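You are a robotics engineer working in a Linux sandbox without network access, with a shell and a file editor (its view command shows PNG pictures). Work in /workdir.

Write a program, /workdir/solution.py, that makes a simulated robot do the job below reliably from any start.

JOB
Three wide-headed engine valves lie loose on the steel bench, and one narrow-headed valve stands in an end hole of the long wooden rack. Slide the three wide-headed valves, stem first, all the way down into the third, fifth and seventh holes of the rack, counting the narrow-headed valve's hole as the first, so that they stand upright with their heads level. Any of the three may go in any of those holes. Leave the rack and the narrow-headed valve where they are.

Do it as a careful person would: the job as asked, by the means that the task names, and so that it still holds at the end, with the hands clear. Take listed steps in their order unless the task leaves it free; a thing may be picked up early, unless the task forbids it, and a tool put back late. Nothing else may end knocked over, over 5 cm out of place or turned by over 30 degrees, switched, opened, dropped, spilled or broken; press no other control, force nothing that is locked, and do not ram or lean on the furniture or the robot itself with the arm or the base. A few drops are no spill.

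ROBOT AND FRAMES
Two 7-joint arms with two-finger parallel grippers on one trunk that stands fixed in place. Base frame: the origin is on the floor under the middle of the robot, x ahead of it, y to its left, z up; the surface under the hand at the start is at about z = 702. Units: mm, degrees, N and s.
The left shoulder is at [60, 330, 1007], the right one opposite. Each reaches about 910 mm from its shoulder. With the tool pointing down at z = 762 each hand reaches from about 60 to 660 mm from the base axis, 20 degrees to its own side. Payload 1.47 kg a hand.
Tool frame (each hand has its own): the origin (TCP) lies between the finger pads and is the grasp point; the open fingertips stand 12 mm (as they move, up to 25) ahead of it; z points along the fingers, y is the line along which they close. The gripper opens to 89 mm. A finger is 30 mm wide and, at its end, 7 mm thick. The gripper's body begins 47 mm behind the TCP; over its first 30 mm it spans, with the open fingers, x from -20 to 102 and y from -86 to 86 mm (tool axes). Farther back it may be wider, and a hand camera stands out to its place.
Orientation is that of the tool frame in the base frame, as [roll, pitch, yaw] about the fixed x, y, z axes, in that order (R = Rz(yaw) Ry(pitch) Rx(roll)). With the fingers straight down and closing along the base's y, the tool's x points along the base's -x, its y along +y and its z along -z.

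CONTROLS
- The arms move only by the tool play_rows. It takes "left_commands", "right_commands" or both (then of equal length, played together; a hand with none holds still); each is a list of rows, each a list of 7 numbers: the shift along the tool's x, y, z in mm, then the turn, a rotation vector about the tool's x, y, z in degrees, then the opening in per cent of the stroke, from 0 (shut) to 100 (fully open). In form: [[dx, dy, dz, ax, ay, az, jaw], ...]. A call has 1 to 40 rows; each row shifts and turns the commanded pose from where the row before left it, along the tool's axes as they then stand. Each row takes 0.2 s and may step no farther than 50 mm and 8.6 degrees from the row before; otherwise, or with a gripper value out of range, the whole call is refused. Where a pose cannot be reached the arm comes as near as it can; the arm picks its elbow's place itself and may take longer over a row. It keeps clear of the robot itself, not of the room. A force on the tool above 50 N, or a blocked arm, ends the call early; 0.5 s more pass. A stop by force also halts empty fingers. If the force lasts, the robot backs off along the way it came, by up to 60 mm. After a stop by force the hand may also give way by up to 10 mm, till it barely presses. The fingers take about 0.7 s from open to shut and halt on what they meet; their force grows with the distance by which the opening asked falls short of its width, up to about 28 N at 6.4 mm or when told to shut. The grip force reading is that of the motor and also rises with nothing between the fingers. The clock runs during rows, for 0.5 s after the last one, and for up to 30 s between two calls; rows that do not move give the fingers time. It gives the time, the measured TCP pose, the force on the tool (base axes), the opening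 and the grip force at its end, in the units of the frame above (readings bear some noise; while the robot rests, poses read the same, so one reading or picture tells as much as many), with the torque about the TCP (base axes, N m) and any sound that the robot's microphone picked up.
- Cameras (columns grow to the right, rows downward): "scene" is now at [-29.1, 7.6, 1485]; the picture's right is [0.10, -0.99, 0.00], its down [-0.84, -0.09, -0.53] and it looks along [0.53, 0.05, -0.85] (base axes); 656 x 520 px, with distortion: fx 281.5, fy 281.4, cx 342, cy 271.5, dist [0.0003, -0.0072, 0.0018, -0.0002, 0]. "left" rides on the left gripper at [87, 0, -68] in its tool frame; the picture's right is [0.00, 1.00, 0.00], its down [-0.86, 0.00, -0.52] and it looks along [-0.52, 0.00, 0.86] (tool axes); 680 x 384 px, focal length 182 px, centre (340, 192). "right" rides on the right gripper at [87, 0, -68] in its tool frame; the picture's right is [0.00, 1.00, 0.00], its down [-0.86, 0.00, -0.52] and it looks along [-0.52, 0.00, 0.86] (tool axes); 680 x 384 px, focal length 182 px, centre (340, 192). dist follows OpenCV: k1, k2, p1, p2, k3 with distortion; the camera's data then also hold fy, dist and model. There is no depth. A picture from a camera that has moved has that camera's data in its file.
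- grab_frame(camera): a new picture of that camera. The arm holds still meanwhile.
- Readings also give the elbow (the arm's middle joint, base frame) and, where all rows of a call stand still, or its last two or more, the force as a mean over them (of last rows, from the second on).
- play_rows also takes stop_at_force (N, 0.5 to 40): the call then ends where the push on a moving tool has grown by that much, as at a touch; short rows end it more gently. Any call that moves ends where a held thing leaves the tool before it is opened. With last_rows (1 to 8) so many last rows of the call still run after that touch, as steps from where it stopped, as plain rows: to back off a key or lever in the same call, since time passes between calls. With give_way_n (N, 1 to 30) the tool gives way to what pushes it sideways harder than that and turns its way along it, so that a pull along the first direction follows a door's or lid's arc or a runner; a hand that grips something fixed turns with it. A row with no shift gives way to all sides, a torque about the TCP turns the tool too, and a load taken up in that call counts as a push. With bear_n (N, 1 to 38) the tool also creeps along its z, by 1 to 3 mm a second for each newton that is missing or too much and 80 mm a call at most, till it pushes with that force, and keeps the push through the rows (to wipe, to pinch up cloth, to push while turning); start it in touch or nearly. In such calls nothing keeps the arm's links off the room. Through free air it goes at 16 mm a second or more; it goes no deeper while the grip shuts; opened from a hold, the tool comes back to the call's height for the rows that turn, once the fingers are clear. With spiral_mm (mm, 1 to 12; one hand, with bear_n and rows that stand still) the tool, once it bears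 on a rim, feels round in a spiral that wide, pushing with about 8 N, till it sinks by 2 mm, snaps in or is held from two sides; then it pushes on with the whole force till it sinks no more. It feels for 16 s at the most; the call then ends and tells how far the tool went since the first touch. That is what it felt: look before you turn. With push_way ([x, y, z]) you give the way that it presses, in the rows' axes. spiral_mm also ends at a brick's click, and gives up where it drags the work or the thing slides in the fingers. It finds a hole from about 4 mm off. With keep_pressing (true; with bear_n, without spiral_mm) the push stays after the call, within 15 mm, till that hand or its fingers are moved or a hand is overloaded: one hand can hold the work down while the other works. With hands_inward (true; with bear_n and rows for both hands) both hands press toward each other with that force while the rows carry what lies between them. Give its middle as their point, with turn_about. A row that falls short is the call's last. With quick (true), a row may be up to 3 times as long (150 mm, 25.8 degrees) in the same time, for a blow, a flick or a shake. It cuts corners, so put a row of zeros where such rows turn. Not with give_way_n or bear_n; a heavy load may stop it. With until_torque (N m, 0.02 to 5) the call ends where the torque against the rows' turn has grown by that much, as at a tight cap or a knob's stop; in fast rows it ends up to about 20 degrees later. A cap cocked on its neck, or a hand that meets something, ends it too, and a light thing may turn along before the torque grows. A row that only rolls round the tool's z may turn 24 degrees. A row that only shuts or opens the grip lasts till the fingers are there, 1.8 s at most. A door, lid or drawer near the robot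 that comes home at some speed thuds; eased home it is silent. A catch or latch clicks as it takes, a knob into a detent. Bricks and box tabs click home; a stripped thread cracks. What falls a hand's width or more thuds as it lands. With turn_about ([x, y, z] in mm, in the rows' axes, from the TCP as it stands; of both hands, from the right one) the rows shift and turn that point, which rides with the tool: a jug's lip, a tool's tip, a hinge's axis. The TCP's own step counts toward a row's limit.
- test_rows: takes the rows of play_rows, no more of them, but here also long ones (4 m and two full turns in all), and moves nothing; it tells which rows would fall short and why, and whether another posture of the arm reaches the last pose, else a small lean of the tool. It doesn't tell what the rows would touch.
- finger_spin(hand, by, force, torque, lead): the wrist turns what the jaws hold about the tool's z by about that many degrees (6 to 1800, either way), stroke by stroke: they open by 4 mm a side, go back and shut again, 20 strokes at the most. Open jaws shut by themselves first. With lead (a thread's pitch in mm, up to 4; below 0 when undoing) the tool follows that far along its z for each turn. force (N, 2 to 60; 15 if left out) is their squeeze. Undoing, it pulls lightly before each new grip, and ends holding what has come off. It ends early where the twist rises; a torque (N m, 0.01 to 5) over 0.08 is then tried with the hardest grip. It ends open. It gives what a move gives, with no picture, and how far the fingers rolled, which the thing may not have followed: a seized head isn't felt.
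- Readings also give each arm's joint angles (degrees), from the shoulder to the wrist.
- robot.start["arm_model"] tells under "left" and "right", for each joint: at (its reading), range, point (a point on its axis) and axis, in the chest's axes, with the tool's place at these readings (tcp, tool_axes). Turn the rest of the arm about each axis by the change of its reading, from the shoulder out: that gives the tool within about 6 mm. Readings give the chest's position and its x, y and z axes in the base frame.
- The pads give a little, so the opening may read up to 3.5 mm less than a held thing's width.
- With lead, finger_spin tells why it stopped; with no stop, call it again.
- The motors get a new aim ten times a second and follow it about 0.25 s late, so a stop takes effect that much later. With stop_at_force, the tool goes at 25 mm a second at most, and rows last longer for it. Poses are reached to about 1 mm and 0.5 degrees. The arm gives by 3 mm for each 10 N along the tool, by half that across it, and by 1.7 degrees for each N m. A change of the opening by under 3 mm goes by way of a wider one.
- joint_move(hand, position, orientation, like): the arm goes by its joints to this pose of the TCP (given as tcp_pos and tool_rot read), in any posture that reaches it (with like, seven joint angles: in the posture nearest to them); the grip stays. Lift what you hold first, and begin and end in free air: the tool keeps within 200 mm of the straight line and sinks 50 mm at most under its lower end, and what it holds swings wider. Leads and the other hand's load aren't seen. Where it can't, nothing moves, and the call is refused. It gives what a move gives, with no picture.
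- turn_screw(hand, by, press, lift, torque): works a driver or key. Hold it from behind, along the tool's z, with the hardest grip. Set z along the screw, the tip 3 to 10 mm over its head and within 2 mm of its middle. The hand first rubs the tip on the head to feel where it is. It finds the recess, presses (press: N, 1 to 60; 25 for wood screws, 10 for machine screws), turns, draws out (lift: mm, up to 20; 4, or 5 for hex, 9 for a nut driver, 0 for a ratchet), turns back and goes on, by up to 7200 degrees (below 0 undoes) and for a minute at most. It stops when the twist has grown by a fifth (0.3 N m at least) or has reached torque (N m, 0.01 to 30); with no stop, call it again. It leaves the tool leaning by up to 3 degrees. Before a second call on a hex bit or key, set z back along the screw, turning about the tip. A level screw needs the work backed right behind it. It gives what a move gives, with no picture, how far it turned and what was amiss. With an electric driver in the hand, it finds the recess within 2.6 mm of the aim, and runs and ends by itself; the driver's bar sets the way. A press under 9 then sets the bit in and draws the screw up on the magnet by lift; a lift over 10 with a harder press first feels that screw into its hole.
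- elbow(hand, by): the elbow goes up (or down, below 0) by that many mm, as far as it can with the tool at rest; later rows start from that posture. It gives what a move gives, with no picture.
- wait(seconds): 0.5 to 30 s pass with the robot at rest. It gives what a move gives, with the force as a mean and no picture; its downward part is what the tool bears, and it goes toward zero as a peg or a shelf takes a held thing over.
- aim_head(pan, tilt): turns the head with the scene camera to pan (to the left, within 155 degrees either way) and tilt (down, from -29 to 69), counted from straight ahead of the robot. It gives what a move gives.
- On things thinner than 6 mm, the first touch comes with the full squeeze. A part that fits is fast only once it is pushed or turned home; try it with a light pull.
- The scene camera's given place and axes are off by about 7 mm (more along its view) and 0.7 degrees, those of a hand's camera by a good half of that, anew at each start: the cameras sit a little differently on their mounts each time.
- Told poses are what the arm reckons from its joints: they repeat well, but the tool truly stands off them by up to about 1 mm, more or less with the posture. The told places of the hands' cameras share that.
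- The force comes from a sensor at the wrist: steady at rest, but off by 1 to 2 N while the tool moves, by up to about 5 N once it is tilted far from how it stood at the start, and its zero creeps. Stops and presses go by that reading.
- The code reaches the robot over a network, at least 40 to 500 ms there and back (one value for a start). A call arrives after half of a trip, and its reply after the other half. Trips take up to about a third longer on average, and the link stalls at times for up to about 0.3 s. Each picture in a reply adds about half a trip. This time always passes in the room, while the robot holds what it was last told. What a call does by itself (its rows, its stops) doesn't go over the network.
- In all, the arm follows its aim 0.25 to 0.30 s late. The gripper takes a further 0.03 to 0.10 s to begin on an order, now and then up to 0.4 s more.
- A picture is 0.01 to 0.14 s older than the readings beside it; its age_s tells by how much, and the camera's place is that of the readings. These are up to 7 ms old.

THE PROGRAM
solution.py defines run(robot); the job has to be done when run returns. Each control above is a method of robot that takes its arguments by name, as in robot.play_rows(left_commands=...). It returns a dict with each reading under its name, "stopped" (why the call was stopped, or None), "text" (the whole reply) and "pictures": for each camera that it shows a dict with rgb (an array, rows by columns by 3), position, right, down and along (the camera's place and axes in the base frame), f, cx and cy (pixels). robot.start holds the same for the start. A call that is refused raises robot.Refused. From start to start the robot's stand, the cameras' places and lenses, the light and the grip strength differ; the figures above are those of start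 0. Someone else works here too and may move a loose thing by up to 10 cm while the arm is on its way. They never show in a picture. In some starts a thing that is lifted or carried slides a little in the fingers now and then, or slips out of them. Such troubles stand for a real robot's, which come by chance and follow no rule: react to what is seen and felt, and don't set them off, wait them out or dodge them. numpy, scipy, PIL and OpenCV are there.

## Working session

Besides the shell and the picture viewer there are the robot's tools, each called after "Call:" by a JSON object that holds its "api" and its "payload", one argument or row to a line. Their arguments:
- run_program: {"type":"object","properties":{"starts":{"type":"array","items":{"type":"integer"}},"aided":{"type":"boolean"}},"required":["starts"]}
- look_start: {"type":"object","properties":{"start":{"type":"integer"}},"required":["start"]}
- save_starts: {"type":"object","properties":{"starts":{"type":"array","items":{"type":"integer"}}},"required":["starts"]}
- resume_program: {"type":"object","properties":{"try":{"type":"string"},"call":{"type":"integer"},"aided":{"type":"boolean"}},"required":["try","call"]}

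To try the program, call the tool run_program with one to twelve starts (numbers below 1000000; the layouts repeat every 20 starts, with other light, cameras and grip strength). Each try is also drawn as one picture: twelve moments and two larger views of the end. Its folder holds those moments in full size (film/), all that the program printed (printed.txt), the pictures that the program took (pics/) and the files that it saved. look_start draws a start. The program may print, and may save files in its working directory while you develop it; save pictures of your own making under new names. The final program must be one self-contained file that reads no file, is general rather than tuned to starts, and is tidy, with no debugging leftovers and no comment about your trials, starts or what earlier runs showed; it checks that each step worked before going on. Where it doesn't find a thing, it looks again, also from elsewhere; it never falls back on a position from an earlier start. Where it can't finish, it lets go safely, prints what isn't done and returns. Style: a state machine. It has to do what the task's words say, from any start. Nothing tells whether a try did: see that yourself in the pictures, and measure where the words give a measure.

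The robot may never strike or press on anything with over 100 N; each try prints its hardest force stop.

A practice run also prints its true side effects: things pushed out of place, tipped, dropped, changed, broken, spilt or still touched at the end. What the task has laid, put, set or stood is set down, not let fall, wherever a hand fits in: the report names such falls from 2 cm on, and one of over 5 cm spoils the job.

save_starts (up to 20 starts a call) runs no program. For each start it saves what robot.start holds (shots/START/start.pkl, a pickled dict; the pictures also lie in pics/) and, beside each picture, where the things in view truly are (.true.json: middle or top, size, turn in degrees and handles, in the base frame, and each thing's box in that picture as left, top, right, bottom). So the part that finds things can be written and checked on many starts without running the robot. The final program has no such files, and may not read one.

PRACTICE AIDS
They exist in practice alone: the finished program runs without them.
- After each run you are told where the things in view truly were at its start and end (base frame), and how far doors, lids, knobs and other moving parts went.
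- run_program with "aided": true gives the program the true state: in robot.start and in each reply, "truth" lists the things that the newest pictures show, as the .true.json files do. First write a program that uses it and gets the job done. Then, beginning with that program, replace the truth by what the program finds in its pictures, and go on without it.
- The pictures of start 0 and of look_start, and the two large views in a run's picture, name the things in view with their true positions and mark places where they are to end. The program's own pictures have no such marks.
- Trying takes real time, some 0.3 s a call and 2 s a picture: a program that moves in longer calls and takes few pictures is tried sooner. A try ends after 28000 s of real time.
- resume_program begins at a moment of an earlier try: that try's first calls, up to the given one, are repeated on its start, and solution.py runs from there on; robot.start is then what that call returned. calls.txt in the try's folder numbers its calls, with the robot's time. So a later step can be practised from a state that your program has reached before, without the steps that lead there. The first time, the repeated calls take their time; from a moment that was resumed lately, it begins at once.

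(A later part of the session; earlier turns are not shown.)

```bash
cd /workdir/dev; cat src/40_lying.py src/50_upright.py src/60_arm.py
```

```text
# ---------------------------------------------------------------- finding lying valves

HEAD_PROFILE = ((0, 19), (1, 20), (2.5, 20), (5, 14.5), (8, 9.5), (12, 6.3))
# Heights of the middle and tilts of a valve that the rack bears: from one with its tip on the
# bench, over those on top, to one with its head on the bench.
RACK_RESTS = ((36.0, 60.0), (44.0, 68.0), (52.5, 75.0), (61.8, LYING_TILT), (53.5, 90.0),
              (40.0, 109.0), (47.5, 117.0), (55.5, 127.0), (62.0, 138.0))
PLAIN, DOUBTFUL = 0.76, 0.55  # Scores of a match.
WORKING_RANGE = 450.0  # From the rack's middle.


def valve_outline(view, valve):
    """Points of a valve's outline and their normals in the picture: of the head, and of
    either side of the stem."""
    rings = np.vstack([circle(valve.at(s), valve.axis, r, 24) for s, r in HEAD_PROFILE])
    pixels = view.project(rings).astype(np.float32)
    hull = cv2.convexHull(pixels, returnPoints=False)[:, 0]
    hull = np.append(hull, hull[0])
    way = np.append(0, np.cumsum(np.linalg.norm(np.diff(pixels[hull], axis=0), axis=1)))
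    marks = np.linspace(0, way[-1], 32, endpoint=False)
    head = np.column_stack([np.interp(marks, way, column) for column in rings[hull].T])
    head_normals = outward(view.project(head))
    sideways = unit(np.cross(valve.axis, valve.middle - view.pose.origin))
    stem_way = unit(view.project(valve.tip) - view.project(valve.face))
    off_stem = (np.abs((head - valve.face) @ sideways) > 7) | (head_normals @ stem_way < 0)
    stem = valve.at(np.linspace(30, VALVE_LENGTH - 2, 18))
    stem_normals = np.tile(normals_of(stem_way), (len(stem), 1))
    return [(head[off_stem], head_normals[off_stem]),
            (stem + STEM_RADIUS * sideways, stem_normals),
            (stem - STEM_RADIUS * sideways, stem_normals)]


def match_lying(view, valve, way, alongs, acrosses, turns):
    """The best of the valve's copies that are turned and shifted along and across `way`,
    with its score from 0 to 1."""
    middle = valve.middle
    along, across, swing = (grid.ravel() for grid in np.meshgrid(alongs, acrosses, turns))
    shifts = np.outer(along, way) + np.outer(across, np.cross(UP, way))
    swings = turn(np.outer(swing, UP))
    parts = [(view.project((points - middle) @ swings.transpose(0, 2, 1)
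                           + (middle + shifts)[:, None]), normals)
             for points, normals in valve_outline(view, valve)]
    head, left, right = (view.edge_evidence(*part).mean(axis=1) for part in parts)
    rim, normals = parts[0]
    inside = rim + (rim.mean(axis=1, keepdims=True) - rim) * 0.35
    darker = sample(view.shade, rim + 3 * normals, 0) - sample(view.shade, inside, 0)
    head = 0.6 * head + 0.4 * np.clip(darker / 0.12, 0, 1).mean(axis=1)
    head *= 1 - sample(view.wooden, inside, 0).mean(axis=1)
    scores = np.sqrt(head * (left + right) / 2)
    best = scores > scores.max() - 0.015
    best &= np.linalg.norm(shifts - shifts[scores.argmax()], axis=1) < 6
    return scores.max(), Valve.about(middle + shifts[best].mean(axis=0),
                                     valve.heading + swing[best].mean(), valve.tilt)


def bare_around(view, valve, on_rack):
    """Share of the ground on either side of the stem that is bare bench."""
    sides = np.outer([-22, -14, 14, 22], direction(valve.heading + 90))
    pixels = view.project(valve.at(np.linspace(40, VALVE_LENGTH + 5, 16))[:, None] + sides)
    in_sight = view.shows(pixels) & (sample(on_rack, pixels, 0) == 0)
    return np.where(in_sight, sample(view.bare, pixels, 0), 0.7).mean()


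def same_stem(one, other):
    """Whether two matches lie on one line and overlap."""
    offset = (other.at(np.linspace(0, VALVE_LENGTH, 14)) - one.middle)[:, :2]
    return np.sum((np.abs(offset @ direction(one.heading)[:2]) < VALVE_LENGTH / 2)
                  & (np.abs(offset @ direction(one.heading + 90)[:2]) < 8)) >= 4


def same_in_view(view, one, other):
    """Whether two matches show on one line and overlap in the picture."""
    level = [Valve.about((face + tip) / 2, heading_of(tip - face), 90) for face, tip in
             ([view.at_height(view.project(end), BENCH_Z) for end in (valve.face, valve.tip)]
              for valve in (one, other))]
    return same_stem(*level)


def spot_stems(view, image, where, bare, middle, reach):
    """Middles and headings of thin straight things in an image, `where` it is 1 and mostly
    `bare`. They are sought on the level of `middle`, that far round it."""
    cell = 1.5
    top, seen, places = view.top_view(image, middle - reach, middle + reach, middle[2], cell)
    pixels = view.project(places)
    seen &= sample(where, pixels, 0) > 0
    slope = slope_of(blurred(top, 0.8))[..., ::-1] * seen[..., None]
    offsets = square_grid(28, cell)
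    headings = np.arange(0, 180, 4)
    scores = []
    for heading in headings:
        bar = ((np.abs(offsets @ direction(heading)[:2]) < 40)
               & (np.abs(offsets @ direction(heading + 90)[:2]) < 6)).astype(np.float32)
        strength = edge_strength(slope, heading + 90, 0.05)
        rising, falling = (cv2.filter2D(np.maximum(sign * strength, 0), -1, bar / bar.sum())
                           for sign in (-1, 1))
        scores.append(np.minimum(rising, falling))
    bare = cv2.blur(np.where(seen, sample(bare, pixels, 0), 0.7), (41, 41))
    best, scores = np.argmax(scores, axis=0), np.max(scores, axis=0) * bare ** 2
    stems = []
    while len(stems) < 10 and scores.max() > 0.03:
        peak = np.unravel_index(scores.argmax(), scores.shape)
        heading = headings[best[peak]]
        stems.append((places[peak], heading))
        offset = places - places[peak]
        scores[(np.abs(offset @ direction(heading)) < 70)
               & (np.abs(offset @ direction(heading + 90)) < 12)] = 0
    return stems


def valve_in_line(view, place, way, height, tilt):
    """A valve of that height and tilt whose stem shows on the line from `place` along `way`."""
    normal = np.cross(way, place - view.pose.origin)
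    heading = min(heading_of(way) + np.arange(-60, 61),
                  key=lambda heading: abs(direction(heading, tilt) @ normal))
    return Valve.about(view.at_height(view.project(place - 15 * way), height), heading, tilt)


def unrest(valve, rack):
    """By how far a valve sinks into the rack, or hovers over what should bear either end."""
    rim = circle(valve.at(1.5), valve.axis, HEAD_RADIUS, 24)
    stem = rack.distance(valve.at(np.arange(GRIP_AT - 20, VALVE_LENGTH + 1, 5))) - STEM_RADIUS
    under_head = rack.distance(valve.frame.to_base([0, 0, HEAD_RADIUS]))
    head_gap = min(under_head, stem[:4].min(), rim[:, 2].min() - rack.bench)
    tail_gap = min(stem[5:].min(), valve.tip[2] - STEM_RADIUS - rack.bench)
    return max(-rack.distance(rim).min(), -stem.min(), head_gap, tail_gap * (not valve.is_face_down))


def runs_on(view, valve):
    """From 0 to 1: the edges of the stem go on beyond the tip."""
    longer = Valve(valve.at(40.0), valve.axis)
    return min(view.edge_evidence(view.project(points[-5:]), normals[-5:]).mean()
               for points, normals in valve_outline(view, longer)[1:])


def guess_lying(view, rack, on_rack):
    """Valves that may show as the stems in a picture, each with its way along the stem."""
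    below = np.append(view.pose.origin[:2], rack.bench + 8)
    stems = spot_stems(view, view.shade, 1 - on_rack, view.bare, below,
                       view.pose.origin[2] - rack.bench + 60)
    stems += spot_stems(view, view.wooden, rack_shadow(view, rack, -2), view.wooden,
                        rack.pose.origin + UP * (RACK_SIZE[2] / 2 + 8), RACK_SIZE[0] / 2)[:5]
    for (place, heading), sign in product(stems, (-1, 1)):
        way, away = sign * direction(heading), (place - below) * (1, 1, 0)
        if np.linalg.norm(place - rack.pose.origin) > WORKING_RANGE:
            continue
        yield valve_in_line(view, place, way, rack.bench + LYING_HEIGHT, LYING_TILT), way
        for height, tilt in RACK_RESTS:
            valve = valve_in_line(view, place, way, rack.bench + height, tilt)
            if rack.distance(valve.face if tilt <= 90 else valve.middle) < 60:
                yield valve, way
        if way @ unit(away) > 0.98:  # An upright stem points away from the spot under the eye.
            middle = view.at_height(view.project(place), rack.bench + VALVE_LENGTH / 2)
            yield Valve.about(middle, heading_of(away), FACE_DOWN), unit(away)


def find_lying(view, rack, expected=None):
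    """Scores and places of valves that lie on the bench or on the rack in a hand's picture,
    the plainest first. `expected` is one that is known to lie about there."""
    on_rack = rack_shadow(view, rack, 1)
    guesses = [(expected, direction(expected.heading), 10)] if expected else []
    guesses += [(valve, way, 45) for valve, way in guess_lying(view, rack, on_rack)]
    matches = []
    for guess, way, reach in guesses:
        _, valve = match_lying(view, guess, way, np.arange(-reach, reach + 1, 2.0),
                               np.arange(-4, 5, 2.0), np.arange(-6, 7, 2.0))
        score, valve = match_lying(view, valve, way, np.arange(-5, 6, 1.0),
                                   np.arange(-3, 3.1, 0.75), np.arange(-3, 3.1, 1.0))
        score += 0.05 * (guess is expected) - 0.4 * (1 - bare_around(view, valve, on_rack))
        score -= 0.03 * max(unrest(valve, rack) - 3, 0) + 0.3 * max(runs_on(view, valve) - 0.4, 0)
        end_on = np.linalg.norm(view.project(valve.tip) - view.project(valve.face)) < 22
        if score > DOUBTFUL and not end_on:
            matches.append((score, valve))
    found = []
    for score, valve in sorted(matches, key=lambda match: -match[0]):
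        if not any(same_in_view(view, valve, other) for _, other in found):
            found.append((score, valve))
    return found


def agreed(matches):
    """The valves for which the matches from one or more pictures add up to plain evidence."""
    valves = []
    for _, valve in sorted(matches, key=lambda match: -match[0]):
        evidence = sum(score - DOUBTFUL for score, other in matches if valve.is_near(other, 12, 8))
        if evidence > PLAIN - DOUBTFUL and not any(same_stem(valve, known) for known in valves):
            valves.append(valve)
    return valves


# ---------------------------------------------------------------- finding upright valves

GLINT_AT, GLINT_RADIUS = 126.5, 2.9  # Where the groove near the tip catches the light.
FAINT_FACE = 0.38  # The least score, or share of its edge, by which a face counts as seen.
STEM_PIXELS = 4.1  # Half the width of a held valve's stem in the picture, near its tip.


def grid_of(*ranges):
    return np.array(list(product(*ranges)))


def box_of(reach, step):
    """Offsets that fill a box which reaches that far along each axis."""
    return step * grid_of(*(range(-count, count + 1) for count in np.int32(np.divide(reach, step))))


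def match_face(view, valve, shifts):
    """The shifted copy of a valve whose smooth dark face fits best, with its score up to 1."""
    ring = circle(valve.face, valve.axis, FACE_RADIUS, 40)
    normals = outward(view.project(ring))
    pixels = view.project(ring + shifts[:, None])
    outer, inner, deeper = (sample(view.shade, pixels + by * normals) for by in (1.5, -1.5, -4.5))
    rise = outer - inner - np.abs(inner - deeper)
    scores = np.clip(rise / 0.2, -0.1, 1).mean(axis=1) + 0.05 * rise.mean(axis=1)
    return scores.max(), Valve(valve.face + shifts[scores.argmax()], valve.axis)


def find_glint(view, valve):
    """The bright spot near a held valve's tip, moved onto the stem's middle line, or None."""
    window = np.round(view.project(valve.at(GLINT_AT))) + grid_of(range(-7, 8), range(-50, 40))
    around = np.array([(-2, 0), (2, 0), (-2, -2), (2, -2), (0, -3), (0, -6), (0, 2)])
    blue = view.rgb[..., 2]
    contrast = sample(blue, window) - sample(blue, window[:, None] + around).max(axis=1)
    uneven = np.ptp(sample(blue, window[:, None] + grid_of((-1, 0, 1), (-4, -7, -10))), axis=1)
    best = np.argmax(contrast - uneven)  # The stem over the glint is even.
    if contrast[best] < 0.12 * np.median(view.grey):
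        return None
    spot = window[best] + grid_of(range(-2, 3), range(-2, 2))
    brightness = sample(view.grey, spot)
    weight = np.maximum(brightness - (brightness.max() + brightness.min()) / 2, 0)
    glint = weight @ spot / weight.sum()
    stem = glint - np.outer(range(3, 9), (0, 1))
    middles = []
    for side in (-1, 1):
        edge, strength = steepest_rise(view.rgb[..., 0], stem + (STEM_PIXELS * side, 0),
                                       np.tile((side, 0), (len(stem), 1)), 2.5)
        if np.median(strength) > 7:
            middles.append(np.median(edge[:, 0]) - STEM_PIXELS * side)
    return np.array([np.mean(middles or glint[0]), glint[1]])


def fit_valve(view, valve, end_misses):
    """Fit a valve to the edge of its face and to what `end_misses` knows of its other end.
    None if the picture doesn't bear it out."""
    first, second = square_to(valve.axis)
    spokes = circle(np.zeros(3), valve.axis, FACE_RADIUS, 48)

    def model(values):
        return Valve(valve.face + values[:3],
                     unit(valve.axis + (values[3] * first + values[4] * second) / VALVE_LENGTH))

    def ring(values):
        fitted = model(values)
        square = unit(spokes - np.outer(spokes @ fitted.axis, fitted.axis))
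        return view.project(fitted.face + FACE_RADIUS * square)

    def costs(values, found, normals, weights):
        miss = np.sum((ring(values) - found) * normals, axis=1)
        robust = np.sign(miss) * 0.5 * np.sqrt(np.log1p((miss / 0.5) ** 2))
        return np.concatenate([robust * weights, end_misses(model(values))])

    values = np.zeros(5)
    for reach in (4, 2.5, 2):
        normals = outward(ring(values))
        found, strength = steepest_rise(view.grey, ring(values), normals, reach)
        strength -= np.ptp(sample(view.grey, [found - by * normals for by in (2, 3, 4)]), axis=0)
        weights = np.sqrt(np.clip(strength / (0.1 * np.median(view.grey)) - 0.3, 0, 1))
        values = least_squares(costs, values, args=(found, normals, weights)).x
    close = np.abs(np.sum((ring(values) - found) * normals, axis=1)) < 0.8
    return model(values) if np.mean(close & (weights > 0.4)) > FAINT_FACE else None


def find_held(view, tool, guess):
    """The upright valve between the fingers, which may have slid from `guess`, or None."""
    glint = find_glint(view, guess)
    if glint is None:
        return None

    def glint_misses(valve):
        toward = view.pose.origin - valve.face
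        toward = unit(toward - (toward @ valve.axis) * valve.axis)
        return 4 * (view.project(valve.at(GLINT_AT) + GLINT_RADIUS * toward) - glint)

    valve = guess
    for reach, step in (((22, 3, 18), 1.5), ((3, 1.5, 3), 0.75)):
        swung = [Valve(valve.face, turn(tool.axes[:, 1] * angle) @ valve.axis)
                 for angle in range(-25, 26)]
        valve = min(swung, key=lambda valve: abs(glint_misses(valve)[1]))
        score, valve = match_face(view, valve, box_of(reach, step) @ tool.axes.T)
    return fit_valve(view, valve, glint_misses) if score > FAINT_FACE else None


def find_in_hole(view, guess, mouth):
    """The valve whose stem enters the hole at `mouth`, measured by its face; or None."""
    valve = guess
    for reach, step in (((12, 12, 21), 1.5), ((5, 5, 7), 1.0)):
        valve = Valve(valve.face, unit(mouth - valve.face))
        score, valve = match_face(view, valve, box_of(reach, step))
    if score < FAINT_FACE:
        return None
    return fit_valve(view, valve, lambda valve: np.cross(mouth - valve.face, valve.axis))


def find_hole(view, guess, held):
    """The dark mouth of the hole nearest to `guess`, or None. Hand and held valve may hide
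    a part of it, so its edge counts only where it borders on wood."""
    places = guess + box_of((14, 14, 0), 0.5)
    spokes = circle(np.zeros(3), UP, 1.0, 32)
    red = view.rgb[..., 0]
    core, rim = (np.log(sample(red, view.project(places[:, None] + radius * spokes)) + 15)
                 for radius in (2.5, 6.5))
    contrast = np.percentile(rim, 25, axis=1) - (core.mean(axis=1) + core.min(axis=1)) / 2
    if contrast.max() < 0.5:
        return None
    centre = places[contrast.argmax()]
    stem = view.project(held.at(VALVE_LENGTH - np.arange(2, 60, 2.0)))
    for reach in (3.5, 2.5, 2):
        pixels = view.project(centre + HOLE_RADIUS * spokes)
        normals = outward(pixels)
        found, strength = steepest_rise(red, pixels, normals, reach)
        plain = ((np.linalg.norm(found[:, None] - stem, axis=2).min(axis=1) > STEM_PIXELS + 1.5)
                 & (sample(view.wooden, found + 2 * normals) > 0.9)
                 & (strength > 0.2 * sample(red, found + 2 * normals)))
        if plain.mean() < 0.3:
            return None
        misses = [np.linalg.norm(view.at_height(pixel, guess[2]) - centre) - HOLE_RADIUS
                  for pixel in found[plain]]
        terms = np.vstack([spokes[plain] + UP, UP])  # The last row keeps the radius as it is.
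        step = np.linalg.lstsq(terms, [*misses, 0], rcond=None)[0]
        centre = centre + step * (1, 1, 0)
    return centre


def face_over(view, rack, number, radius=FACE_RADIUS):
    """From 0 to 1: a smooth dark disc is where the face of a valve seated in that hole
    would be."""
    face = rack.seated(number).face
    spokes = circle(np.zeros(3), UP, radius + 0.5, 32)
    if view.shows(view.project(face + 1.3 * spokes)).mean() < 0.9:
        return 0.0
    faces = face + grid_of(np.arange(-9, 9.1, 1.0), np.arange(-9, 9.1, 1.0), [0])[:, None]
    rim = view.edge_evidence(view.project(faces + spokes), outward(view.project(face + spokes)))
    inside = view.project(faces + np.vstack([0.3 * spokes, 0.7 * spokes]))
    plain = sample(view.smooth * (1 - view.wooden), inside, 0)
    return np.max(rim.mean(axis=1) * plain.mean(axis=1))


# ---------------------------------------------------------------- the arms

SHOULDER = np.array([60.0, 330.0, 1007.0])
WRIST_BEHIND = 255.0
CAMERA_AT = np.array([87.0, 0.0, -68.0])
FINGERS_AHEAD = 25.0
FULL_OPENING = 89.0
TRAVEL_HEIGHT = 265.0


class Trouble(Exception):
    """A step didn't work."""


def hand_points(opening):
    """Points spread over fingers, links, body, camera and wrist, in the tool frame."""
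    pad, links = opening / 2, 62 + 0.27 * opening
    slabs = [(z, -15, 15, pad, pad + thickness) for z, thickness in
             ((FINGERS_AHEAD, 7), (17, 9), (9, 11), (0, 13), (-8, 15), (-16, 18), (-24, 23))]
    slabs += [(-30, -18, 18, pad, pad + 30), (-36, -18, 18, pad, links - 10),
              (-47, -20, 20, 0, links), (-47, 20, 102, 0, 46), (-77, -20, 102, 0, 46)]
    slabs += [(z, -45, 45, 0, links) for z in (-90, -120)]
    slabs += [(z, -50, 50, 0, 50) for z in (-160, -200, -240)]

    def spread(low, high):
        return np.linspace(low, high, int((high - low) / 11) + 2)

    half = np.vstack([grid_of(spread(x0, x1), spread(y0, y1), [z]) for z, x0, x1, y0, y1 in slabs])
    return np.vstack([half, half * (1, -1, 1)])


class Arm:
    """One arm with its gripper and camera."""

    def __init__(self, robot, side):
        self.robot, self.side = robot, side
        self.sign = 1 if side == "left" else -1
        self.reading = robot.start
        self.jaw = 100.0
        self.mount = None
        self.failures = 0  # Valves that it had to lay down again.

    @property
    def pose(self):
        turned = Rotation.from_euler("xyz", self.reading[f"{self.side}_tool_rot"], degrees=True)
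        return Pose(np.array(self.reading[f"{self.side}_tcp_pos"], float), turned.as_matrix())

    @property
    def opening(self):
        return self.reading[f"{self.side}_opening"]

    @property
    def holds(self):
        return self.jaw == 0 and self.opening > 4

    def look(self):
        picture = self.robot.grab_frame(camera=self.side)["pictures"][self.side]
        return View(picture, np.zeros(6) if self.mount is None else self.mount, self.opening)

    def rows(self, poses, steps, swing):
        """Rows that lead through the poses, toward each in steps of at most that length."""
        rows, last = [], self.pose
        for pose, step in zip(poses, np.broadcast_to(steps, len(poses))):
            shift, rotation = pose.origin - last.origin, turn_of(last.axes.T @ pose.axes)
            count = int(max(np.linalg.norm(shift) / step, np.linalg.norm(rotation) / swing)) + 1
            for done in range(count):
                axes = last.axes @ turn(rotation * done / count)
                rows.append([*(shift @ axes / count).tolist(), *(rotation / count).tolist(),
                             self.jaw])
            last = pose
        return rows

    def play(self, rows, **options):
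        self.reading = self.robot.play_rows(**{f"{self.side}_commands": rows}, **options)
        return self.reading["stopped"]

    def still_rows(self, count):
        return [[0, 0, 0, 0, 0, 0, self.jaw]] * count

    def follow(self, poses, steps=30.0, touch=None):
        """Go through the poses. With `touch`, stop at that force and tell whether it came."""
        held = self.holds
        rows = self.rows(poses, steps, 8.4) + self.still_rows(2)
        options = {"stop_at_force": touch} if touch else {}
        for first in range(0, len(rows), 40):
            stopped = self.play(rows[first:first + 40], **options)
            if held and not self.holds:
                raise Trouble("the valve slipped out of the fingers")
            if stopped and touch:
                self.play(self.still_rows(2))
                return True
            if stopped:
                raise Trouble("the arm was stopped on its way")
        if not self.pose.is_near(poses[-1], 6, 3):
            raise Trouble("the arm fell short of its aim")
        return False

    def reaches(self, poses):
        """Whether the arm can go through the poses from its present posture."""
        rows = self.rows(poses, np.inf, np.inf)
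        answer = self.robot.test_rows(**{f"{self.side}_commands": rows})
        return "fall short" not in answer["text"]

    def travel(self, pose):
        """Go to a pose high over the bench, with the elbow out: so the forearm's own roll
        can bring the fingers level."""
        wrist = wrapped(self.sign * heading_of(-pose.axes[:, 0]) - 100)
        angles = Rotation.from_matrix(pose.axes).as_euler("xyz", degrees=True)
        self.reading = self.robot.joint_move(
            hand=self.side, position=pose.origin.tolist(), orientation=angles.tolist(),
            like=[5, 45, 65, 105, -45, 75, float(np.clip(wrist, -170, 170))])
        self.play(self.still_rows(1))
        if not self.pose.is_near(pose, 8, 4):
            raise Trouble("the arm fell short of its aim")

    def rise(self, bench):
        """Go straight up to the height for travel."""
        lacking = bench + TRAVEL_HEIGHT - self.pose.origin[2]
        if lacking > 10:
            self.follow([self.pose.shifted(UP * lacking)], 40)

    def go_over(self, pose, bench):
        """Travel to high over a pose, and tell whether the arm found a way there."""
        self.rise(bench)
        try:
            self.travel(pose.shifted(UP * (bench + TRAVEL_HEIGHT - pose.origin[2])))
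        except self.robot.Refused:
            return False
        return True

    def park(self, bench):
        self.rise(bench)
        self.travel(Pose(np.array([400, self.sign * 430, bench + TRAVEL_HEIGHT + 35]),
                         hold_axes(0)))

    def grip(self, jaw, rows=2):
        self.jaw = float(jaw)
        self.play(self.still_rows(rows))
```

```bash
cd /workdir/dev; cat src/70_plan.py
```

```text
# ---------------------------------------------------------------- planning the hand's way

GRASP_JAW = 36.0
LOW_CLEARANCE = 17.0  # Of valve and hand over the bench while the valve is turned.
HOVER = 25.0  # Of the tip over the rack.
BEFORE_RACK = 125.0  # How far from the holes a valve is turned upright or laid down.
LOOK_HEIGHT = 75.0  # Over the grasp, for the last look.
OVERHEAD = 175.0  # Over the bench, where open fingers clear the standing valves.
WAY_DOWN, BACK_OFF = 145.0, 55.0  # Straight ways of the hand to a grasp and from a seat.


@dataclass
class Grasp:
    """How the hand takes a loose valve."""
    valve: Valve
    roll: float
    jaw: float
    pose: Pose

    @classmethod
    def by_stem(cls, valve, roll, jaw, at, camera_side):
        """`at` counts from the face; the camera is on the head's side at 0, the tip's at 180.
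        The fingers slant against the valve's own slope, as far as they can still lay it flat."""
        flat, slant = Valve.lying((0, 0), 0, 0), np.clip(valve.tilt - LYING_TILT, -20, 20)
        pose = Pose(flat.at(at), turn([0, slant, 0]) @ hold_axes(camera_side, 0, roll))
        lowest = pose.to_base(hand_points(jaw / 100 * FULL_OPENING))[:, 2].min()
        pose = pose.shifted(pose.axes[:, 2] * (1.5 - lowest) / pose.axes[2, 2])
        return cls(flat, roll, jaw, pose).moved_to(valve)

    @classmethod
    def by_head(cls, valve, roll, camera_side):
        """The fingers pinch the head from its face and its back, and stay off the stem."""
        axes = valve.frame.axes @ turn([roll, 0, 0]) @ turn([0, 0, camera_side])
        origin = valve.at(4.5) - axes[:, 2] * (FINGERS_AHEAD + HEAD_RADIUS / 2 - 1)
        return cls(valve, roll, GRASP_JAW, Pose(origin, axes))

    @classmethod
    def by_tip(cls, valve, heading):
        """For a valve on its face: the fingers slant down along the stem, so that they can
        lay it flat, with its tip toward `heading`."""
        valve = Valve.about(valve.middle, heading, FACE_DOWN)
        axes = valve.frame.axes @ turn([0, 60, 0])
        return cls(valve, 0, GRASP_JAW, Pose(valve.at(105.0) - axes[:, 2] * 13, axes))

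    def moved_to(self, valve):
        start, end = self.valve.frame, valve.frame
        pose = Pose(end.to_base(start.to_local(self.pose.origin)),
                    end.axes @ start.axes.T @ self.pose.axes)
        return replace(self, valve=valve, pose=pose)

    @property
    def held(self):
        return self.valve.to_local(self.pose)

    def above(self, distance):
        return self.pose.shifted(-self.pose.axes[:, 2] * distance)

    def room(self, obstacles):
        """How far the hand keeps from the obstacles on its way down."""
        way_down = [self.above(distance) for distance in np.linspace(0, WAY_DOWN, 13)]
        return clearance(hand_points(self.jaw / 100 * FULL_OPENING), way_down, obstacles)


def between_fingers(valve):
    """Where shutting fingers draw a valve that is given in the tool frame."""
    return Valve(valve.face * (1, 0, 1), unit(valve.axis * (1, 0, 1)))


def raising_path(grasp, swing, spot, sign, bench):
    """Poses that swing a gripped valve alongside the rack at `spot`, roll the hand round
    the stem till level fingers point at the rack, and turn the head up over them. While
    the valve could fall out of the fingers, it stays flat and close over the bench."""
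    held, heading = grasp.held, grasp.valve.heading
    points = np.vstack([held.surface(), hand_points(2 * STEM_RADIUS)])
    stages = np.array([(*grasp.valve.at(GRIP_AT)[:2], heading, grasp.roll, 0),
                       (*spot[:2], heading + swing, sign * 20, 0),
                       (*spot[:2], heading + swing, sign * LYING_TILT, 0),
                       (*spot[:2], heading + swing, sign * LYING_TILT, -sign * 90)])
    places = [stages[0]]
    for start, end in zip(stages, stages[1:]):
        count = int(np.linalg.norm((end - start) / (20, 20, 8, 8, 8))) + 1
        places += list(np.linspace(start, end, count + 1)[1:])
    poses = []
    for x, y, heading, roll, spin in places:
        axes = hold_axes(heading, 0, roll) @ turn([0, 0, spin])
        origin = np.array([x, y, 0]) - axes @ held.at(GRIP_AT)
        origin[2] = bench + LOW_CLEARANCE - (points @ axes[2]).min()
        poses.append(Pose(origin, axes))
    return poses


def upright_at(tool, held, tip):
    """The tool pose, turned least from `tool`, in which a held valve is upright on `tip`."""
    axis = tool.axes @ held.axis
    axes = turn(unit(np.cross(axis, -UP) + 1e-12) * held.to_base(tool).tilt) @ tool.axes
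    return Pose(tip - axes @ held.tip, axes)


def carrying_path(tool, held, rack, number, obstacles):
    """Poses that take an upright valve up a slope to over a hole, as low as it is free."""
    over = rack.hole(number) + UP * HOVER
    for lift in (0, 30, 60):
        slope = np.linspace(tool.to_base(held.tip) + UP * lift, over + rack.front * 45, 8)
        poses = [upright_at(tool, held, tip) for tip in (*slope, over)]
        if clearance(held.surface(), poses, obstacles) > 10:
            break
    return poses


def backed_off(tool):
    return tool.shifted(-unit(tool.axes[:, 2] * (1, 1, 0)) * BACK_OFF)


def clearance(points, poses, obstacles):
    """Least distance from the obstacles of points that ride with the tool."""
    cloud = np.vstack([pose.to_base(points) for pose in poses])
    return min(obstacle.distance(cloud).min() for obstacle in obstacles)


def grasps_of(valve, direct):
    """Grasps, the plainest first. A direct one serves to put the valve in its hole; any
    other only to move it into the open."""
    if direct:
        fingers = [(0, GRASP_JAW), (0, 24), (12, 22), (-12, 22), (22, 20), (-22, 20)]
        places = [(GRIP_AT, 0)] if valve.lies_flat else []
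    elif valve.is_face_down:
        yield from (Grasp.by_tip(valve, heading) for heading in (0, 45, -45, 90, -90, 135, -135))
        return
    else:
        fingers = [(0, GRASP_JAW), (0, 24), *product((15, -15, 28, -28, 40, -40), [19])]
        places = list(product((50, 68, 32, 85, 100), (180, 0)))
    for how, where in product(fingers, places):
        grasp = Grasp.by_stem(valve, *how, *where)
        if grasp.held.at(where[0])[2] < FINGERS_AHEAD - 5:
            yield grasp
    if 70 < valve.tilt < 100 and not direct:
        for roll, camera_side in product((0, 15, -15, 28, -28), (90, -90)):
            yield Grasp.by_head(valve, roll, camera_side)


def find_grasp(valve, obstacles, direct, failed=()):
    """The first grasp with ample room for the hand, else the one with most, or None.
    Those like one that has `failed` are left out."""
    best, most_room = None, 4 if direct else 0
    for grasp in grasps_of(valve, direct):
        if any(grasp.pose.is_near(other.pose, 50, 25) for other in failed):
            continue
        room = grasp.room(obstacles)
        if room > (4 if direct else 7):
            return grasp
        if room > most_room:
            best, most_room = grasp, room
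    return best


def overhead_of(valve, rack, standing):
    """A tool pose over a valve from which the standing ones hide least of it. Its face is
    in sight if it can be."""
    def free_sight(pose):
        lines = np.linspace(pose.to_base(CAMERA_AT), valve.at(np.linspace(0, VALVE_LENGTH, 8)), 40)
        return min(HEAD_RADIUS / 2, *(other.distance(lines).min() for other in standing))

    origin = np.append(valve.at(GRIP_AT)[:2], rack.bench + OVERHEAD)
    return max((Pose(origin, hold_axes(valve.heading + swing))
                for swing in (0, 45, -45, 90, -90, 180)), key=free_sight)


def turns_by_ease(grasp, rack, sign):
    """Swings and spots for turning a valve upright, the easiest for that arm first."""
    along = direction(rack.heading)
    beside = (grasp.valve.at(GRIP_AT) - rack.pose.origin) @ along
    asides = (np.clip(beside, -200, 200), *range(-200, 201, 50))
    options = []
    for slant, aside, nearer, long_way in product((15, 25), asides, (0, 15, 30), (False, True)):
        heading = heading_of(rack.front) - sign * slant
        swing = wrapped(heading - sign * 90 - grasp.valve.heading)
        swing -= long_way * np.sign(swing) * 360
        spot = rack.pose.origin + (BEFORE_RACK - nearer) * rack.front + aside * along
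        wrist = spot + UP * 120 + direction(heading) * WRIST_BEHIND
        cramped = max(360 - np.linalg.norm(wrist - SHOULDER * (1, sign, 1)), 0)
        if -215 < sign * swing < 165:
            cost = (abs(swing) / 10 + slant / 2 + abs(aside - beside) / 12 + nearer / 5
                    + cramped / 3)
            options.append((cost, swing, spot))
    return [option[1:] for option in sorted(options, key=lambda option: option[0])]


def is_free(grasp, poses, obstacles):
    """Whether valve and hand keep clear in these poses, or as clear as in the grasp."""
    return all(clearance(points, poses, obstacles)
               > min(clearance(points, [grasp.pose], obstacles) - 1, 4)
               for points in (grasp.held.surface(), hand_points(2 * STEM_RADIUS)))


def ways_to_hole(grasp, rack, number, sign, obstacles):
    """Free ways from a grasp to the valve's seat. Each is the raising path, and the poses
    by which to test the arm's reach."""
    for swing, spot in turns_by_ease(grasp, rack, sign):
        path = raising_path(grasp, swing, spot, sign, rack.bench)
        carry = carrying_path(path[-1], grasp.held, rack, number, obstacles)
        seat = carry[-1].shifted(-UP * (HOVER + HOLE_DEPTH))
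        if (is_free(grasp, path, obstacles)
                and clearance(hand_points(2 * STEM_RADIUS), [*carry, seat], obstacles) > 4):
            yield path, [grasp.pose, *path[::2], path[-1], *carry[::4], seat, backed_off(seat)]


def moving_path(grasp, target, lift, bench):
    """Poses that lift a gripped valve and take it to where it hovers over `target`."""
    start, swing = grasp.valve, wrapped(target.heading - grasp.valve.heading)
    points = np.vstack([grasp.held.surface(), hand_points(2 * STEM_RADIUS)])
    poses = []
    for share in np.linspace(0, 1, 16):
        middle = start.middle + (target.middle - start.middle) * (share, share, share ** 2)
        valve = Valve.about(middle, start.heading + swing * share ** 2,
                            start.tilt + (target.tilt - start.tilt) * share ** 2)
        pose = grasp.moved_to(valve).pose
        poses.append(pose.shifted(UP * (lift + max(bench - pose.to_base(points)[:, 2].min(), 0))))
    return poses


def ways_into_open(grasp, rack, obstacles):
    """Free ways that lay a valve before the rack, where a direct grasp has ample room.
    Each is the moving path with its end on the bench, and the poses to test."""
    start, along = grasp.valve, direction(rack.heading)

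    def effort(valve):
        return (np.linalg.norm(valve.middle - start.middle)
                + abs(wrapped(valve.heading - start.heading))
                + 0.9 * abs(wrapped(valve.heading - heading_of(-rack.front))))

    def suits(valve):
        return (not valve.is_near(start, 50, 60) and grasp.moved_to(valve).room(obstacles) > 8
                and Grasp.by_stem(valve, 0, GRASP_JAW, GRIP_AT, 0).room(obstacles) > 15)

    places = [Valve.lying(rack.pose.origin + BEFORE_RACK * rack.front + aside * along,
                          start.heading + swing, rack.bench)
              for swing, aside in product(range(-140, 141, 35), range(-180, 181, 40))]
    ends = map(grasp.moved_to, islice(filter(suits, sorted(places, key=effort)), 12))
    for lift, end in product((10, 30, 70, 165), ends):
        path = moving_path(grasp, end.valve, lift, rack.bench)
        if is_free(grasp, path, obstacles):
            yield [*path, end.pose], [grasp.pose, *path[::3], end.pose, end.above(LOOK_HEIGHT)]
```

```bash
cd /workdir/dev; cat src/80_job.py; cat tail_dev.py
```

```text
# ---------------------------------------------------------------- the job

MOST_TROUBLES, MOST_MOVES = 14, 8


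class State(Enum):
    LOCATE = auto()  # Find the rack roughly.
    CALIBRATE = auto()  # Measure the rack and the working hand's camera from three sides.
    SURVEY = auto()  # See which holes are filled and where valves lie.
    CHOOSE = auto()  # Pick a valve, a hole and an arm.
    INSPECT = auto()  # Look at the valve from close by.
    PLAN = auto()  # Find a free way for it that the arm can follow.
    GRASP = auto()
    MOVE = auto()  # Lay a valve that is hard to get at in the open.
    RAISE = auto()  # Turn the valve upright.
    CARRY = auto()
    ALIGN = auto()  # Steer the tip over the hole.
    INSERT = auto()
    RELEASE = auto()
    RESEAT = auto()  # Take up a valve that leans in its hole.
    RECOVER = auto()  # Set down what is held and get clear.
    FINISH = auto()


class Job:
    def __init__(self, robot):
        self.robot = robot
        self.arms = [Arm(robot, "left"), Arm(robot, "right")]
        self.arm = None
        self.rack = None
        self.filled = set()
        self.lying = []
        self.passed_over = []  # Arms, kinds and grasps for which no way was found.
        self.doubted = []  # Valves that a closer look or the fingers did not bear out.
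        self.direct = True
        self.valve = self.number = self.grasp = self.path = None
        self.held = self.mouth = None
        self.misses = self.reseats = self.moves = self.vain_searches = 0
        self.troubles = []

    def run(self):
        handlers = {
            State.LOCATE: self.locate, State.CALIBRATE: self.calibrate,
            State.SURVEY: self.survey, State.CHOOSE: self.choose, State.INSPECT: self.inspect,
            State.PLAN: self.plan, State.GRASP: self.take, State.MOVE: self.move_into_open,
            State.RAISE: self.turn_upright, State.CARRY: self.carry, State.ALIGN: self.align,
            State.INSERT: self.insert, State.RELEASE: self.release, State.RESEAT: self.reseat,
            State.RECOVER: self.recover}
        state = State.LOCATE
        while state is not State.FINISH:
            try:
                state = handlers[state]()
            except (Trouble, self.robot.Refused) as trouble:
                self.troubles.append(str(trouble))
                if state in (State.INSPECT, State.GRASP):
                    self.doubted.append(self.valve)
                    self.passed_over.append((self.arm, self.direct, self.grasp))
                hopeless = len(self.troubles) > MOST_TROUBLES + 2
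                state = State.FINISH if hopeless else State.RECOVER
        self.finish()

    @property
    def bench(self):
        return self.rack.bench if self.rack else BENCH_Z

    @property
    def open_holes(self):
        return [number for number in WANTED_HOLES if number not in self.filled]

    @property
    def standing(self):
        return [self.rack.seated(number) for number in (1, *self.filled)]

    def obstacles(self, but):
        return [self.rack, *self.standing, *(valve for valve in self.lying if valve is not but)]

    # Looking round.

    def locate(self):
        for arm in self.arms:
            arm.park(self.bench)
        for pan in np.roll((0, 30, -30), len(self.troubles)).tolist():
            self.robot.aim_head(pan=pan, tilt=55)
            view = View(self.robot.grab_frame(camera="scene")["pictures"]["scene"])
            rack = spot_rack(view, self.bench)
            if rack:
                self.rack = rack
                self.arm = min(self.arms, key=lambda arm: arm.sign * rack.y)
                self.arm.mount = None
                return State.CALIBRATE
        raise Trouble("the rack is nowhere to be seen")

    def look_from(self, ahead, aside, swing, pitch=0.0):
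        """A picture from that far before the rack's middle and toward the arm's own side,
        with the hand swung round from facing the rack."""
        front, sign = self.rack.front, self.arm.sign
        axes = hold_axes(heading_of(-front) + sign * swing, pitch)
        camera = self.rack.pose.origin + ahead * front + sign * aside * np.cross(front, UP)
        origin = np.append((camera - axes @ CAMERA_AT)[:2], self.bench + TRAVEL_HEIGHT)
        self.arm.travel(Pose(origin, axes))
        return self.arm.look()

    def calibrate(self):
        self.arm.grip(100)
        aside = 25 * (len(self.troubles) % 3)
        views = [self.look_from(130, aside, 0)]
        self.rack = spot_rack(views[0], self.bench) or self.rack
        views += [self.look_from(20, -30, 90, 25), self.look_from(0, aside, 180)]
        fit = fit_rack(views, self.rack, ends=2, mount=np.zeros(6))
        if not fit:
            raise Trouble("the rack could not be measured")
        rack, mount = fit
        first, last = (max(face_over(view, rack, number, NARROW_FACE_RADIUS) for view in views)
                       for number in (1, HOLE_COUNT))
        if abs(first - last) < 0.2:
            raise Trouble("the narrow-headed valve was not seen")
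        self.rack = rack if first > last else replace(rack, heading=rack.heading + 180)
        self.arm.mount = mount
        return State.SURVEY

    def follow_rack(self, view):
        """Take note if a picture from above shows the rack in another place."""
        fit = fit_rack([view], self.rack, ends=1)
        if not fit:
            rough = spot_rack(view, self.bench)
            fit = rough and fit_rack([view], rough, ends=2)
        if fit:
            rack = fit[0]
            if abs(wrapped(rack.heading - self.rack.heading)) > 90:
                rack = replace(rack, heading=rack.heading + 180)
            if any(np.linalg.norm(rack.hole(n) - self.rack.hole(n)) > 4 for n in WANTED_HOLES):
                self.rack = rack

    def doubts(self, valve):
        return sum(same_stem(valve, other) for other in self.doubted)

    def see_lying(self, view, expected=None):
        """Scores and places of the loose valves in a picture."""
        return [(score, valve) for score, valve in find_lying(view, self.rack, expected)
                if not any(same_in_view(view, valve, other) for other in self.standing)]

    def survey(self):
        self.filled, self.lying, matches = set(), [], []
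        for viewpoint in ((-5, 0, 180), (140, 0, 0), (10, 220, 180), (10, -220, 180),
                          (0, 100, 0), (0, -100, 0)):
            try:
                view = self.look_from(*viewpoint)
            except self.robot.Refused:
                continue
            self.follow_rack(view)
            self.filled |= {n for n in WANTED_HOLES if face_over(view, self.rack, n) > 0.55}
            matches += self.see_lying(view) if self.open_holes else []
            self.lying = agreed(matches)
            if sum(not self.doubts(valve) for valve in self.lying) >= len(self.open_holes):
                break
        return State.CHOOSE if self.open_holes else State.FINISH

    def failed_grasps(self, arm, direct, valve):
        return [grasp for *how, grasp in self.passed_over
                if how == [arm, direct] and valve.is_near(grasp.valve, 20, 20)]

    def grasp_for(self, arm, direct, valve):
        return find_grasp(valve, self.obstacles(valve), direct,
                          self.failed_grasps(arm, direct, valve))

    def choose(self):
        handy = [valve for valve in self.lying
                 if (valve.at(GRIP_AT) - self.rack.pose.origin) @ self.rack.front > 0
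                 and find_grasp(valve, self.obstacles(valve), True)]

        def effort(option):
            """Valves that are hard to get at are moved first, others as a last resort.
            A level hand has most room when it works across the body."""
            direct, arm, number, valve = option
            detour = 0 if direct else 1.5 if valve in handy else -0.5
            aside = arm.sign * self.rack.hole(number)[1]
            return (self.doubts(valve) + detour, len(self.failed_grasps(arm, direct, valve)),
                    direct and arm.failures, direct and aside > 0, arm is not self.arm, aside,
                    arm.sign * valve.middle[1])

        kinds = (True, False) if self.moves < MOST_MOVES else (True,)
        options = product(kinds, self.arms, self.open_holes, self.lying)
        for direct, arm, number, valve in sorted(options, key=effort):
            self.direct, self.valve, self.number = direct, valve, number
            self.grasp = self.grasp_for(arm, direct, valve)
            if self.grasp and arm is self.arm:
                return State.INSPECT
            if self.grasp:
                self.arm.park(self.bench)
                self.arm = arm
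                return State.CALIBRATE if arm.mount is None else State.INSPECT
        self.passed_over = []
        self.vain_searches += 1
        raise Trouble("no loose valve was found that a hand can take")

    # Taking a valve.

    def pass_over(self):
        self.passed_over.append((self.arm, self.direct, self.grasp))
        self.arm.rise(self.bench)
        return State.CHOOSE

    @property
    def viewpoint(self):
        """The tool pose for a close look at the chosen valve."""
        if self.direct:
            return self.grasp.above(LOOK_HEIGHT)
        return overhead_of(self.valve, self.rack, self.standing)

    def inspect(self):
        arm = self.arm
        arm.grip(self.grasp.jaw if self.direct else 100)
        if not arm.go_over(self.viewpoint, self.bench):
            return self.pass_over()
        for _ in range(3):
            if not arm.reaches([self.viewpoint]) or arm.follow([self.viewpoint], touch=6):
                return self.pass_over()
            seen = [valve for _, valve in self.see_lying(arm.look(), self.valve)
                    if valve.is_near(self.valve, 30, 28)]
            if not seen:
                raise Trouble("the valve is no longer where it was seen")
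            self.lying = [seen[0] if valve is self.valve else valve for valve in self.lying]
            self.valve = seen[0]
            grasp = self.grasp_for(arm, self.direct, self.valve)
            if grasp is None:
                return self.pass_over()
            self.grasp = grasp
            if arm.pose.is_near(self.viewpoint, 10, 8):
                break
        return State.PLAN

    def plan(self):
        arm, grasp, obstacles = self.arm, self.grasp, self.obstacles(self.valve)
        if self.direct:
            ways = ways_to_hole(grasp, self.rack, self.number, arm.sign, obstacles)
        elif arm.go_over(grasp.above(WAY_DOWN), self.bench):
            ways = ways_into_open(grasp, self.rack, obstacles)
        else:
            return self.pass_over()
        self.path = next((path for path, test in islice(ways, 16) if arm.reaches(test)), None)
        return State.GRASP if self.path else self.pass_over()

    def take(self):
        arm, grasp, valve = self.arm, self.grasp, self.valve
        arm.jaw = grasp.jaw
        start = grasp.above(LOOK_HEIGHT if self.direct else WAY_DOWN)
        if arm.follow([start, grasp.above(6), grasp.pose], [30, 5, 2], touch=4):
            if not arm.pose.is_near(grasp.pose, 7 if valve.lies_flat else 12, 4):
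                raise Trouble("the fingers met something on their way down")
            arm.follow([arm.pose.shifted(UP * 3.5)])
        if self.direct:
            score, valve = match_face(arm.look(), valve, box_of((8, 8, 3), 1) @ grasp.pose.axes.T)
            if score < FAINT_FACE:
                raise Trouble("the valve is not between the fingers")
            self.held = between_fingers(valve.to_local(arm.pose))
        self.shut_fingers()
        self.misses = self.reseats = 0
        self.lying = [other for other in self.lying if other is not self.valve]
        return State.RAISE if self.direct else State.MOVE

    def shut_fingers(self):
        self.arm.grip(0)
        if not 5 < self.arm.opening < 11:
            self.arm.grip(GRASP_JAW + 20)
            raise Trouble("the fingers did not shut on the valve")

    def set_down(self, pose):
        """Lower the held valve onto the bench, open the fingers and lift them clear."""
        arm = self.arm
        arm.follow([pose], 2, touch=4)
        arm.grip(self.grasp.jaw)
        self.held = None
        arm.follow([arm.pose.shifted(-arm.pose.axes[:, 2] * 45)], 15)

    def move_into_open(self):
        self.moves += 1
        self.passed_over = []
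        self.arm.follow(self.path[:-1])
        self.set_down(self.path[-1])
        self.arm.rise(self.bench)
        return State.SURVEY

    def turn_upright(self):
        self.arm.follow(self.path)
        return State.CARRY

    # Putting it in.

    def see_held(self, view):
        """Measure the valve in the fingers anew. None if the picture doesn't show it."""
        tool = self.arm.pose
        valve = find_held(view, tool, self.held.to_base(tool))
        if valve:
            self.held = valve.to_local(tool)
        return valve

    def carry(self):
        arm = self.arm
        for _ in range(3):
            if self.see_held(arm.look()):
                arm.follow(carrying_path(arm.pose, self.held, self.rack, self.number,
                                         self.obstacles(self.valve)), 25)
                return State.ALIGN
            arm.follow([arm.pose.shifted(UP * 15 + self.rack.front * 8)])
        raise Trouble("the valve could not be seen in the fingers")

    def align(self):
        arm, hole = self.arm, self.rack.hole(self.number)
        self.mouth = None
        for attempt in range(7):
            view = arm.look()
            valve = self.see_held(view)
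            mouth = find_hole(view, hole, self.held.to_base(arm.pose))
            self.mouth = self.mouth if mouth is None else mouth
            if valve is None or self.mouth is None:
                # From aside and farther back, tip and hand hide less of the hole.
                aside = arm.pose.axes @ (0, 9 * (-1) ** attempt, -6 - 2 * attempt)
                tip = hole + aside * (1, 1, 0) + UP * HOVER
            elif max(np.linalg.norm((valve.tip - self.mouth)[:2]), valve.tilt) < 1.1 + attempt / 6:
                return State.INSERT
            else:
                tip = self.mouth + UP * HOVER
            arm.follow([upright_at(arm.pose, self.held, tip)], 10)
        raise Trouble("the tip could not be brought over the hole")

    def see_in_hole(self):
        return find_in_hole(self.arm.look(), self.held.to_base(self.arm.pose), self.mouth)

    def depth_of(self, valve):
        return self.mouth[2] - valve.tip[2]

    def insert(self):
        arm = self.arm
        depths, steps = (-6, 4, HOLE_DEPTH - 6, HOLE_DEPTH + 6), (4, 2, 4, 1.5)
        for force in (4, 6, 8):
            reached = self.depth_of(self.held.to_base(arm.pose))
            legs = [(upright_at(arm.pose, self.held, self.mouth - UP * depth), step)
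                    for depth, step in zip(depths, steps) if depth > reached + 1]
            if legs:
                arm.follow(*zip(*legs), touch=force)
            valve = self.see_in_hole()
            if valve is None:
                break
            if self.depth_of(valve) > HOLE_DEPTH - 4:
                self.held = valve.to_local(arm.pose)
                return State.RELEASE
            if self.depth_of(valve) < 5:
                break
            self.held = valve.to_local(arm.pose)
        self.lift_out()
        self.misses += 1
        if self.misses > 4:
            raise Trouble("the stem did not go down the hole")
        return State.ALIGN

    def lift_out(self):
        """Lift the held valve till its tip is over the rack."""
        lacking = self.rack.top + HOVER - self.arm.pose.to_base(self.held.tip)[2]
        if lacking > 0:
            self.arm.follow([self.arm.pose.shifted(UP * lacking)], 8)

    def release(self):
        arm = self.arm
        arm.grip(12, rows=6)  # The valve settles between fingers that are barely open.
        arm.grip(GRASP_JAW, rows=4)
        valve = self.see_in_hole()
        seated = valve is not None and self.depth_of(valve) > HOLE_DEPTH - 4
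        if seated and valve.tilt > 1.9 and self.reseats < 3:
            self.held = valve.to_local(arm.pose)
            return State.RESEAT
        self.held = None
        arm.follow([backed_off(arm.pose)], 15)
        arm.rise(self.bench)
        if not seated:
            raise Trouble("the valve was not seen standing in its hole")
        self.passed_over = []
        return State.SURVEY

    def reseat(self):
        """Take a valve that has tipped against its hole's wall, to put it in anew."""
        arm = self.arm
        self.reseats += 1
        shift = (self.held.at(GRIP_AT) - self.grasp.held.at(GRIP_AT)) * (1, 0, 1)
        arm.follow([arm.pose.shifted(arm.pose.axes @ shift)], 3)
        self.held = between_fingers(Valve(self.held.face - shift, self.held.axis))
        self.shut_fingers()
        self.lift_out()
        return State.ALIGN

    # Getting out of trouble.

    @property
    def over_rack(self):
        place = np.append(self.arm.pose.origin[:2], self.rack.top)
        return self.rack.distance(place) < 30

    def lay_down(self):
        """Take the held valve back the way it came, and lay it on the bench."""
        arm = self.arm
        if self.direct and self.over_rack:
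            self.lift_out()
            arm.follow([arm.pose.shifted(self.rack.front * BEFORE_RACK)])
        nearest = np.argmin([np.linalg.norm(turn_of(arm.pose.axes.T @ pose.axes))
                             + np.linalg.norm(arm.pose.origin - pose.origin) / 10
                             for pose in self.path])
        arm.follow([self.path[nearest].shifted(UP * 15), *self.path[nearest::-1]])
        self.set_down(self.grasp.pose)

    def recover(self):
        arm = self.arm
        if arm:
            if arm.holds:
                arm.failures += 1
                self.lay_down()
            elif self.held and arm.pose.axes[2, 0] > 0.9 and self.over_rack:
                arm.grip(GRASP_JAW)  # Level fingers would catch the head of a valve in its hole.
                arm.follow([backed_off(arm.pose)], 15)
            self.held = None
            arm.rise(self.bench)
        if len(self.troubles) > MOST_TROUBLES or self.vain_searches > 2:
            return State.FINISH
        return State.SURVEY if arm and arm.mount is not None else State.LOCATE

    def finish(self):
        if self.open_holes:
            numbers = ", ".join(map(str, self.open_holes))
            print(f"Not done: no valve stands in hole {numbers}.", *self.troubles[-1:])
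        else:
            print("Done: the three wide-headed valves stand in holes 3, 5 and 7.")


def run(robot):
    Job(robot).run()


# ======== development harness ========
import pickle, time, builtins, traceback
_LOGF = open('log.txt', 'w')
def _log(*a): builtins.print(*a, file=_LOGF, flush=True)
class _Proxy:
    def __init__(s, r): s._r = r; s.last = r.start; s.pics = []; s.state = ''; s.truth = r.start.get('truth'); s.job = None
    def __getattr__(s, k):
        f = getattr(s._r, k)
        if k not in ('play_rows', 'joint_move', 'grab_frame', 'test_rows', 'aim_head'): return f
        def call(**kw):
            try: r = f(**kw)
            except s._r.Refused as e:
                _log('   REFUSED', k, str(e)[:200]); raise
            if r.get('truth'): s.truth = r['truth']
            if k == 'grab_frame':
                cam = kw['camera']; j = s.job
                s.pics.append(dict(tag=s.state, cam=cam, pic=r['pictures'][cam], state={a: b for a, b in s.last.items() if a not in ('pictures', 'arm_model')},
                                   reply={a: b for a, b in r.items() if a != 'pictures'}, mount=j.arm and j.arm.mount,
                                   rack=j.rack and (j.rack.x, j.rack.y, j.rack.heading, j.rack.bench), held=j.held and (j.held.face, j.held.axis), number=j.number))
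            elif k == 'test_rows':
                if 'fall short' in r['text']: _log('   test:', r['text'][:110].replace('\n', ' '))
            else:
                s.last = r
                if r['stopped']:
                    h = s.job.arm.side
                    _log('   stop:', r['stopped'][:90], r[h + '_tcp_pos'], r[h + '_ft_force'])
            return r
        return call
def run(robot):
    np.set_printoptions(precision=1, suppress=True, linewidth=200)
    P = _Proxy(robot); job = Job(P); P.job = job
    def near(p):
        vs = [t for t in (P.truth or []) if t['name'] == 'inlet valve']
        if not vs: return ''
        t = min(vs, key=lambda t: np.linalg.norm(t['centre'] - p)); return f"true {t['centre']} t{t['tilt']}"
    def wrap(name):
        f = getattr(job, name)
        def g():
            P.state = name; t = time.process_time(); n0 = len(P.pics)
            try:
                if name in HOOKS: HOOKS[name](job)
                r = f()
            except (Trouble, robot.Refused) as e:
                _log(f"{P.last['clock']:.0f} {name} TROUBLE {str(e)[:100]} pics {n0}-{len(P.pics)-1}")
                if 'short' in str(e): _log('      ', job.arm.pose.origin, job.arm.reading[job.arm.side + '_joint angles'], job.arm.reading['text'][:200].replace('\n', ' '))
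                raise
            a = job.arm; x = ''
            if name == 'calibrate': x = f'{a.side} rack {job.rack.x:.1f} {job.rack.y:.1f} {job.rack.heading:.1f} {job.rack.bench:.1f} mount {a.mount}'
            if name == 'survey': x = f'filled {sorted(job.filled)} lying ' + ' '.join(f'{v.middle[:2]}h{v.heading:.0f}'+(f't{v.tilt:.0f}' if abs(v.tilt-82.7)>1 else '') for v in job.lying)
            if name == 'inspect' and job.grasp: x = f'{job.valve.middle[:2]} h{job.valve.heading:.0f} t{job.valve.tilt:.0f} {'direct' if job.direct else 'INDIRECT'} {'HEAD ' if abs(job.grasp.held.axis[1]) > .9 else ''}roll {job.grasp.roll} jaw {job.grasp.jaw} hole {job.number} {near(job.valve.middle)}'
            if name in ('take', 'carry', 'align', 'insert') and job.held:
                v = job.held.to_base(a.pose); x = f'face {job.held.face} tip {job.held.tip} mid {v.middle} tilt {v.tilt:.1f} {near(v.middle)}'
                if name == 'align': x += f' mouth {job.mouth[:2]} off {(job.mouth-job.rack.hole(job.number))[:2]}'
            if name in ('turn_upright', 'insert'): x += f" J {np.round(a.reading[a.side + '_joint angles']).astype(int)}"
            if name == 'release': x = near(job.rack.seated(job.number).middle)
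            if (name, r) not in (('choose', State.INSPECT), ('plan', State.GRASP)):
                _log(f"{P.last['clock']:.0f} {name}>{r.name} p{n0}-{len(P.pics)-1} cpu{time.process_time()-t:.0f} {x}")
            return r
        setattr(job, name, g)
    for name in STATES: wrap(name)
    try: job.run()
    except Exception:
        _log(traceback.format_exc()); builtins.print('CRASH')
    finally: pickle.dump(P.pics, open('log.pkl', 'wb'))
STATES = 'locate calibrate survey choose inspect plan take move_into_open turn_upright carry align insert release reseat recover'.split()
HOOKS = {}
```

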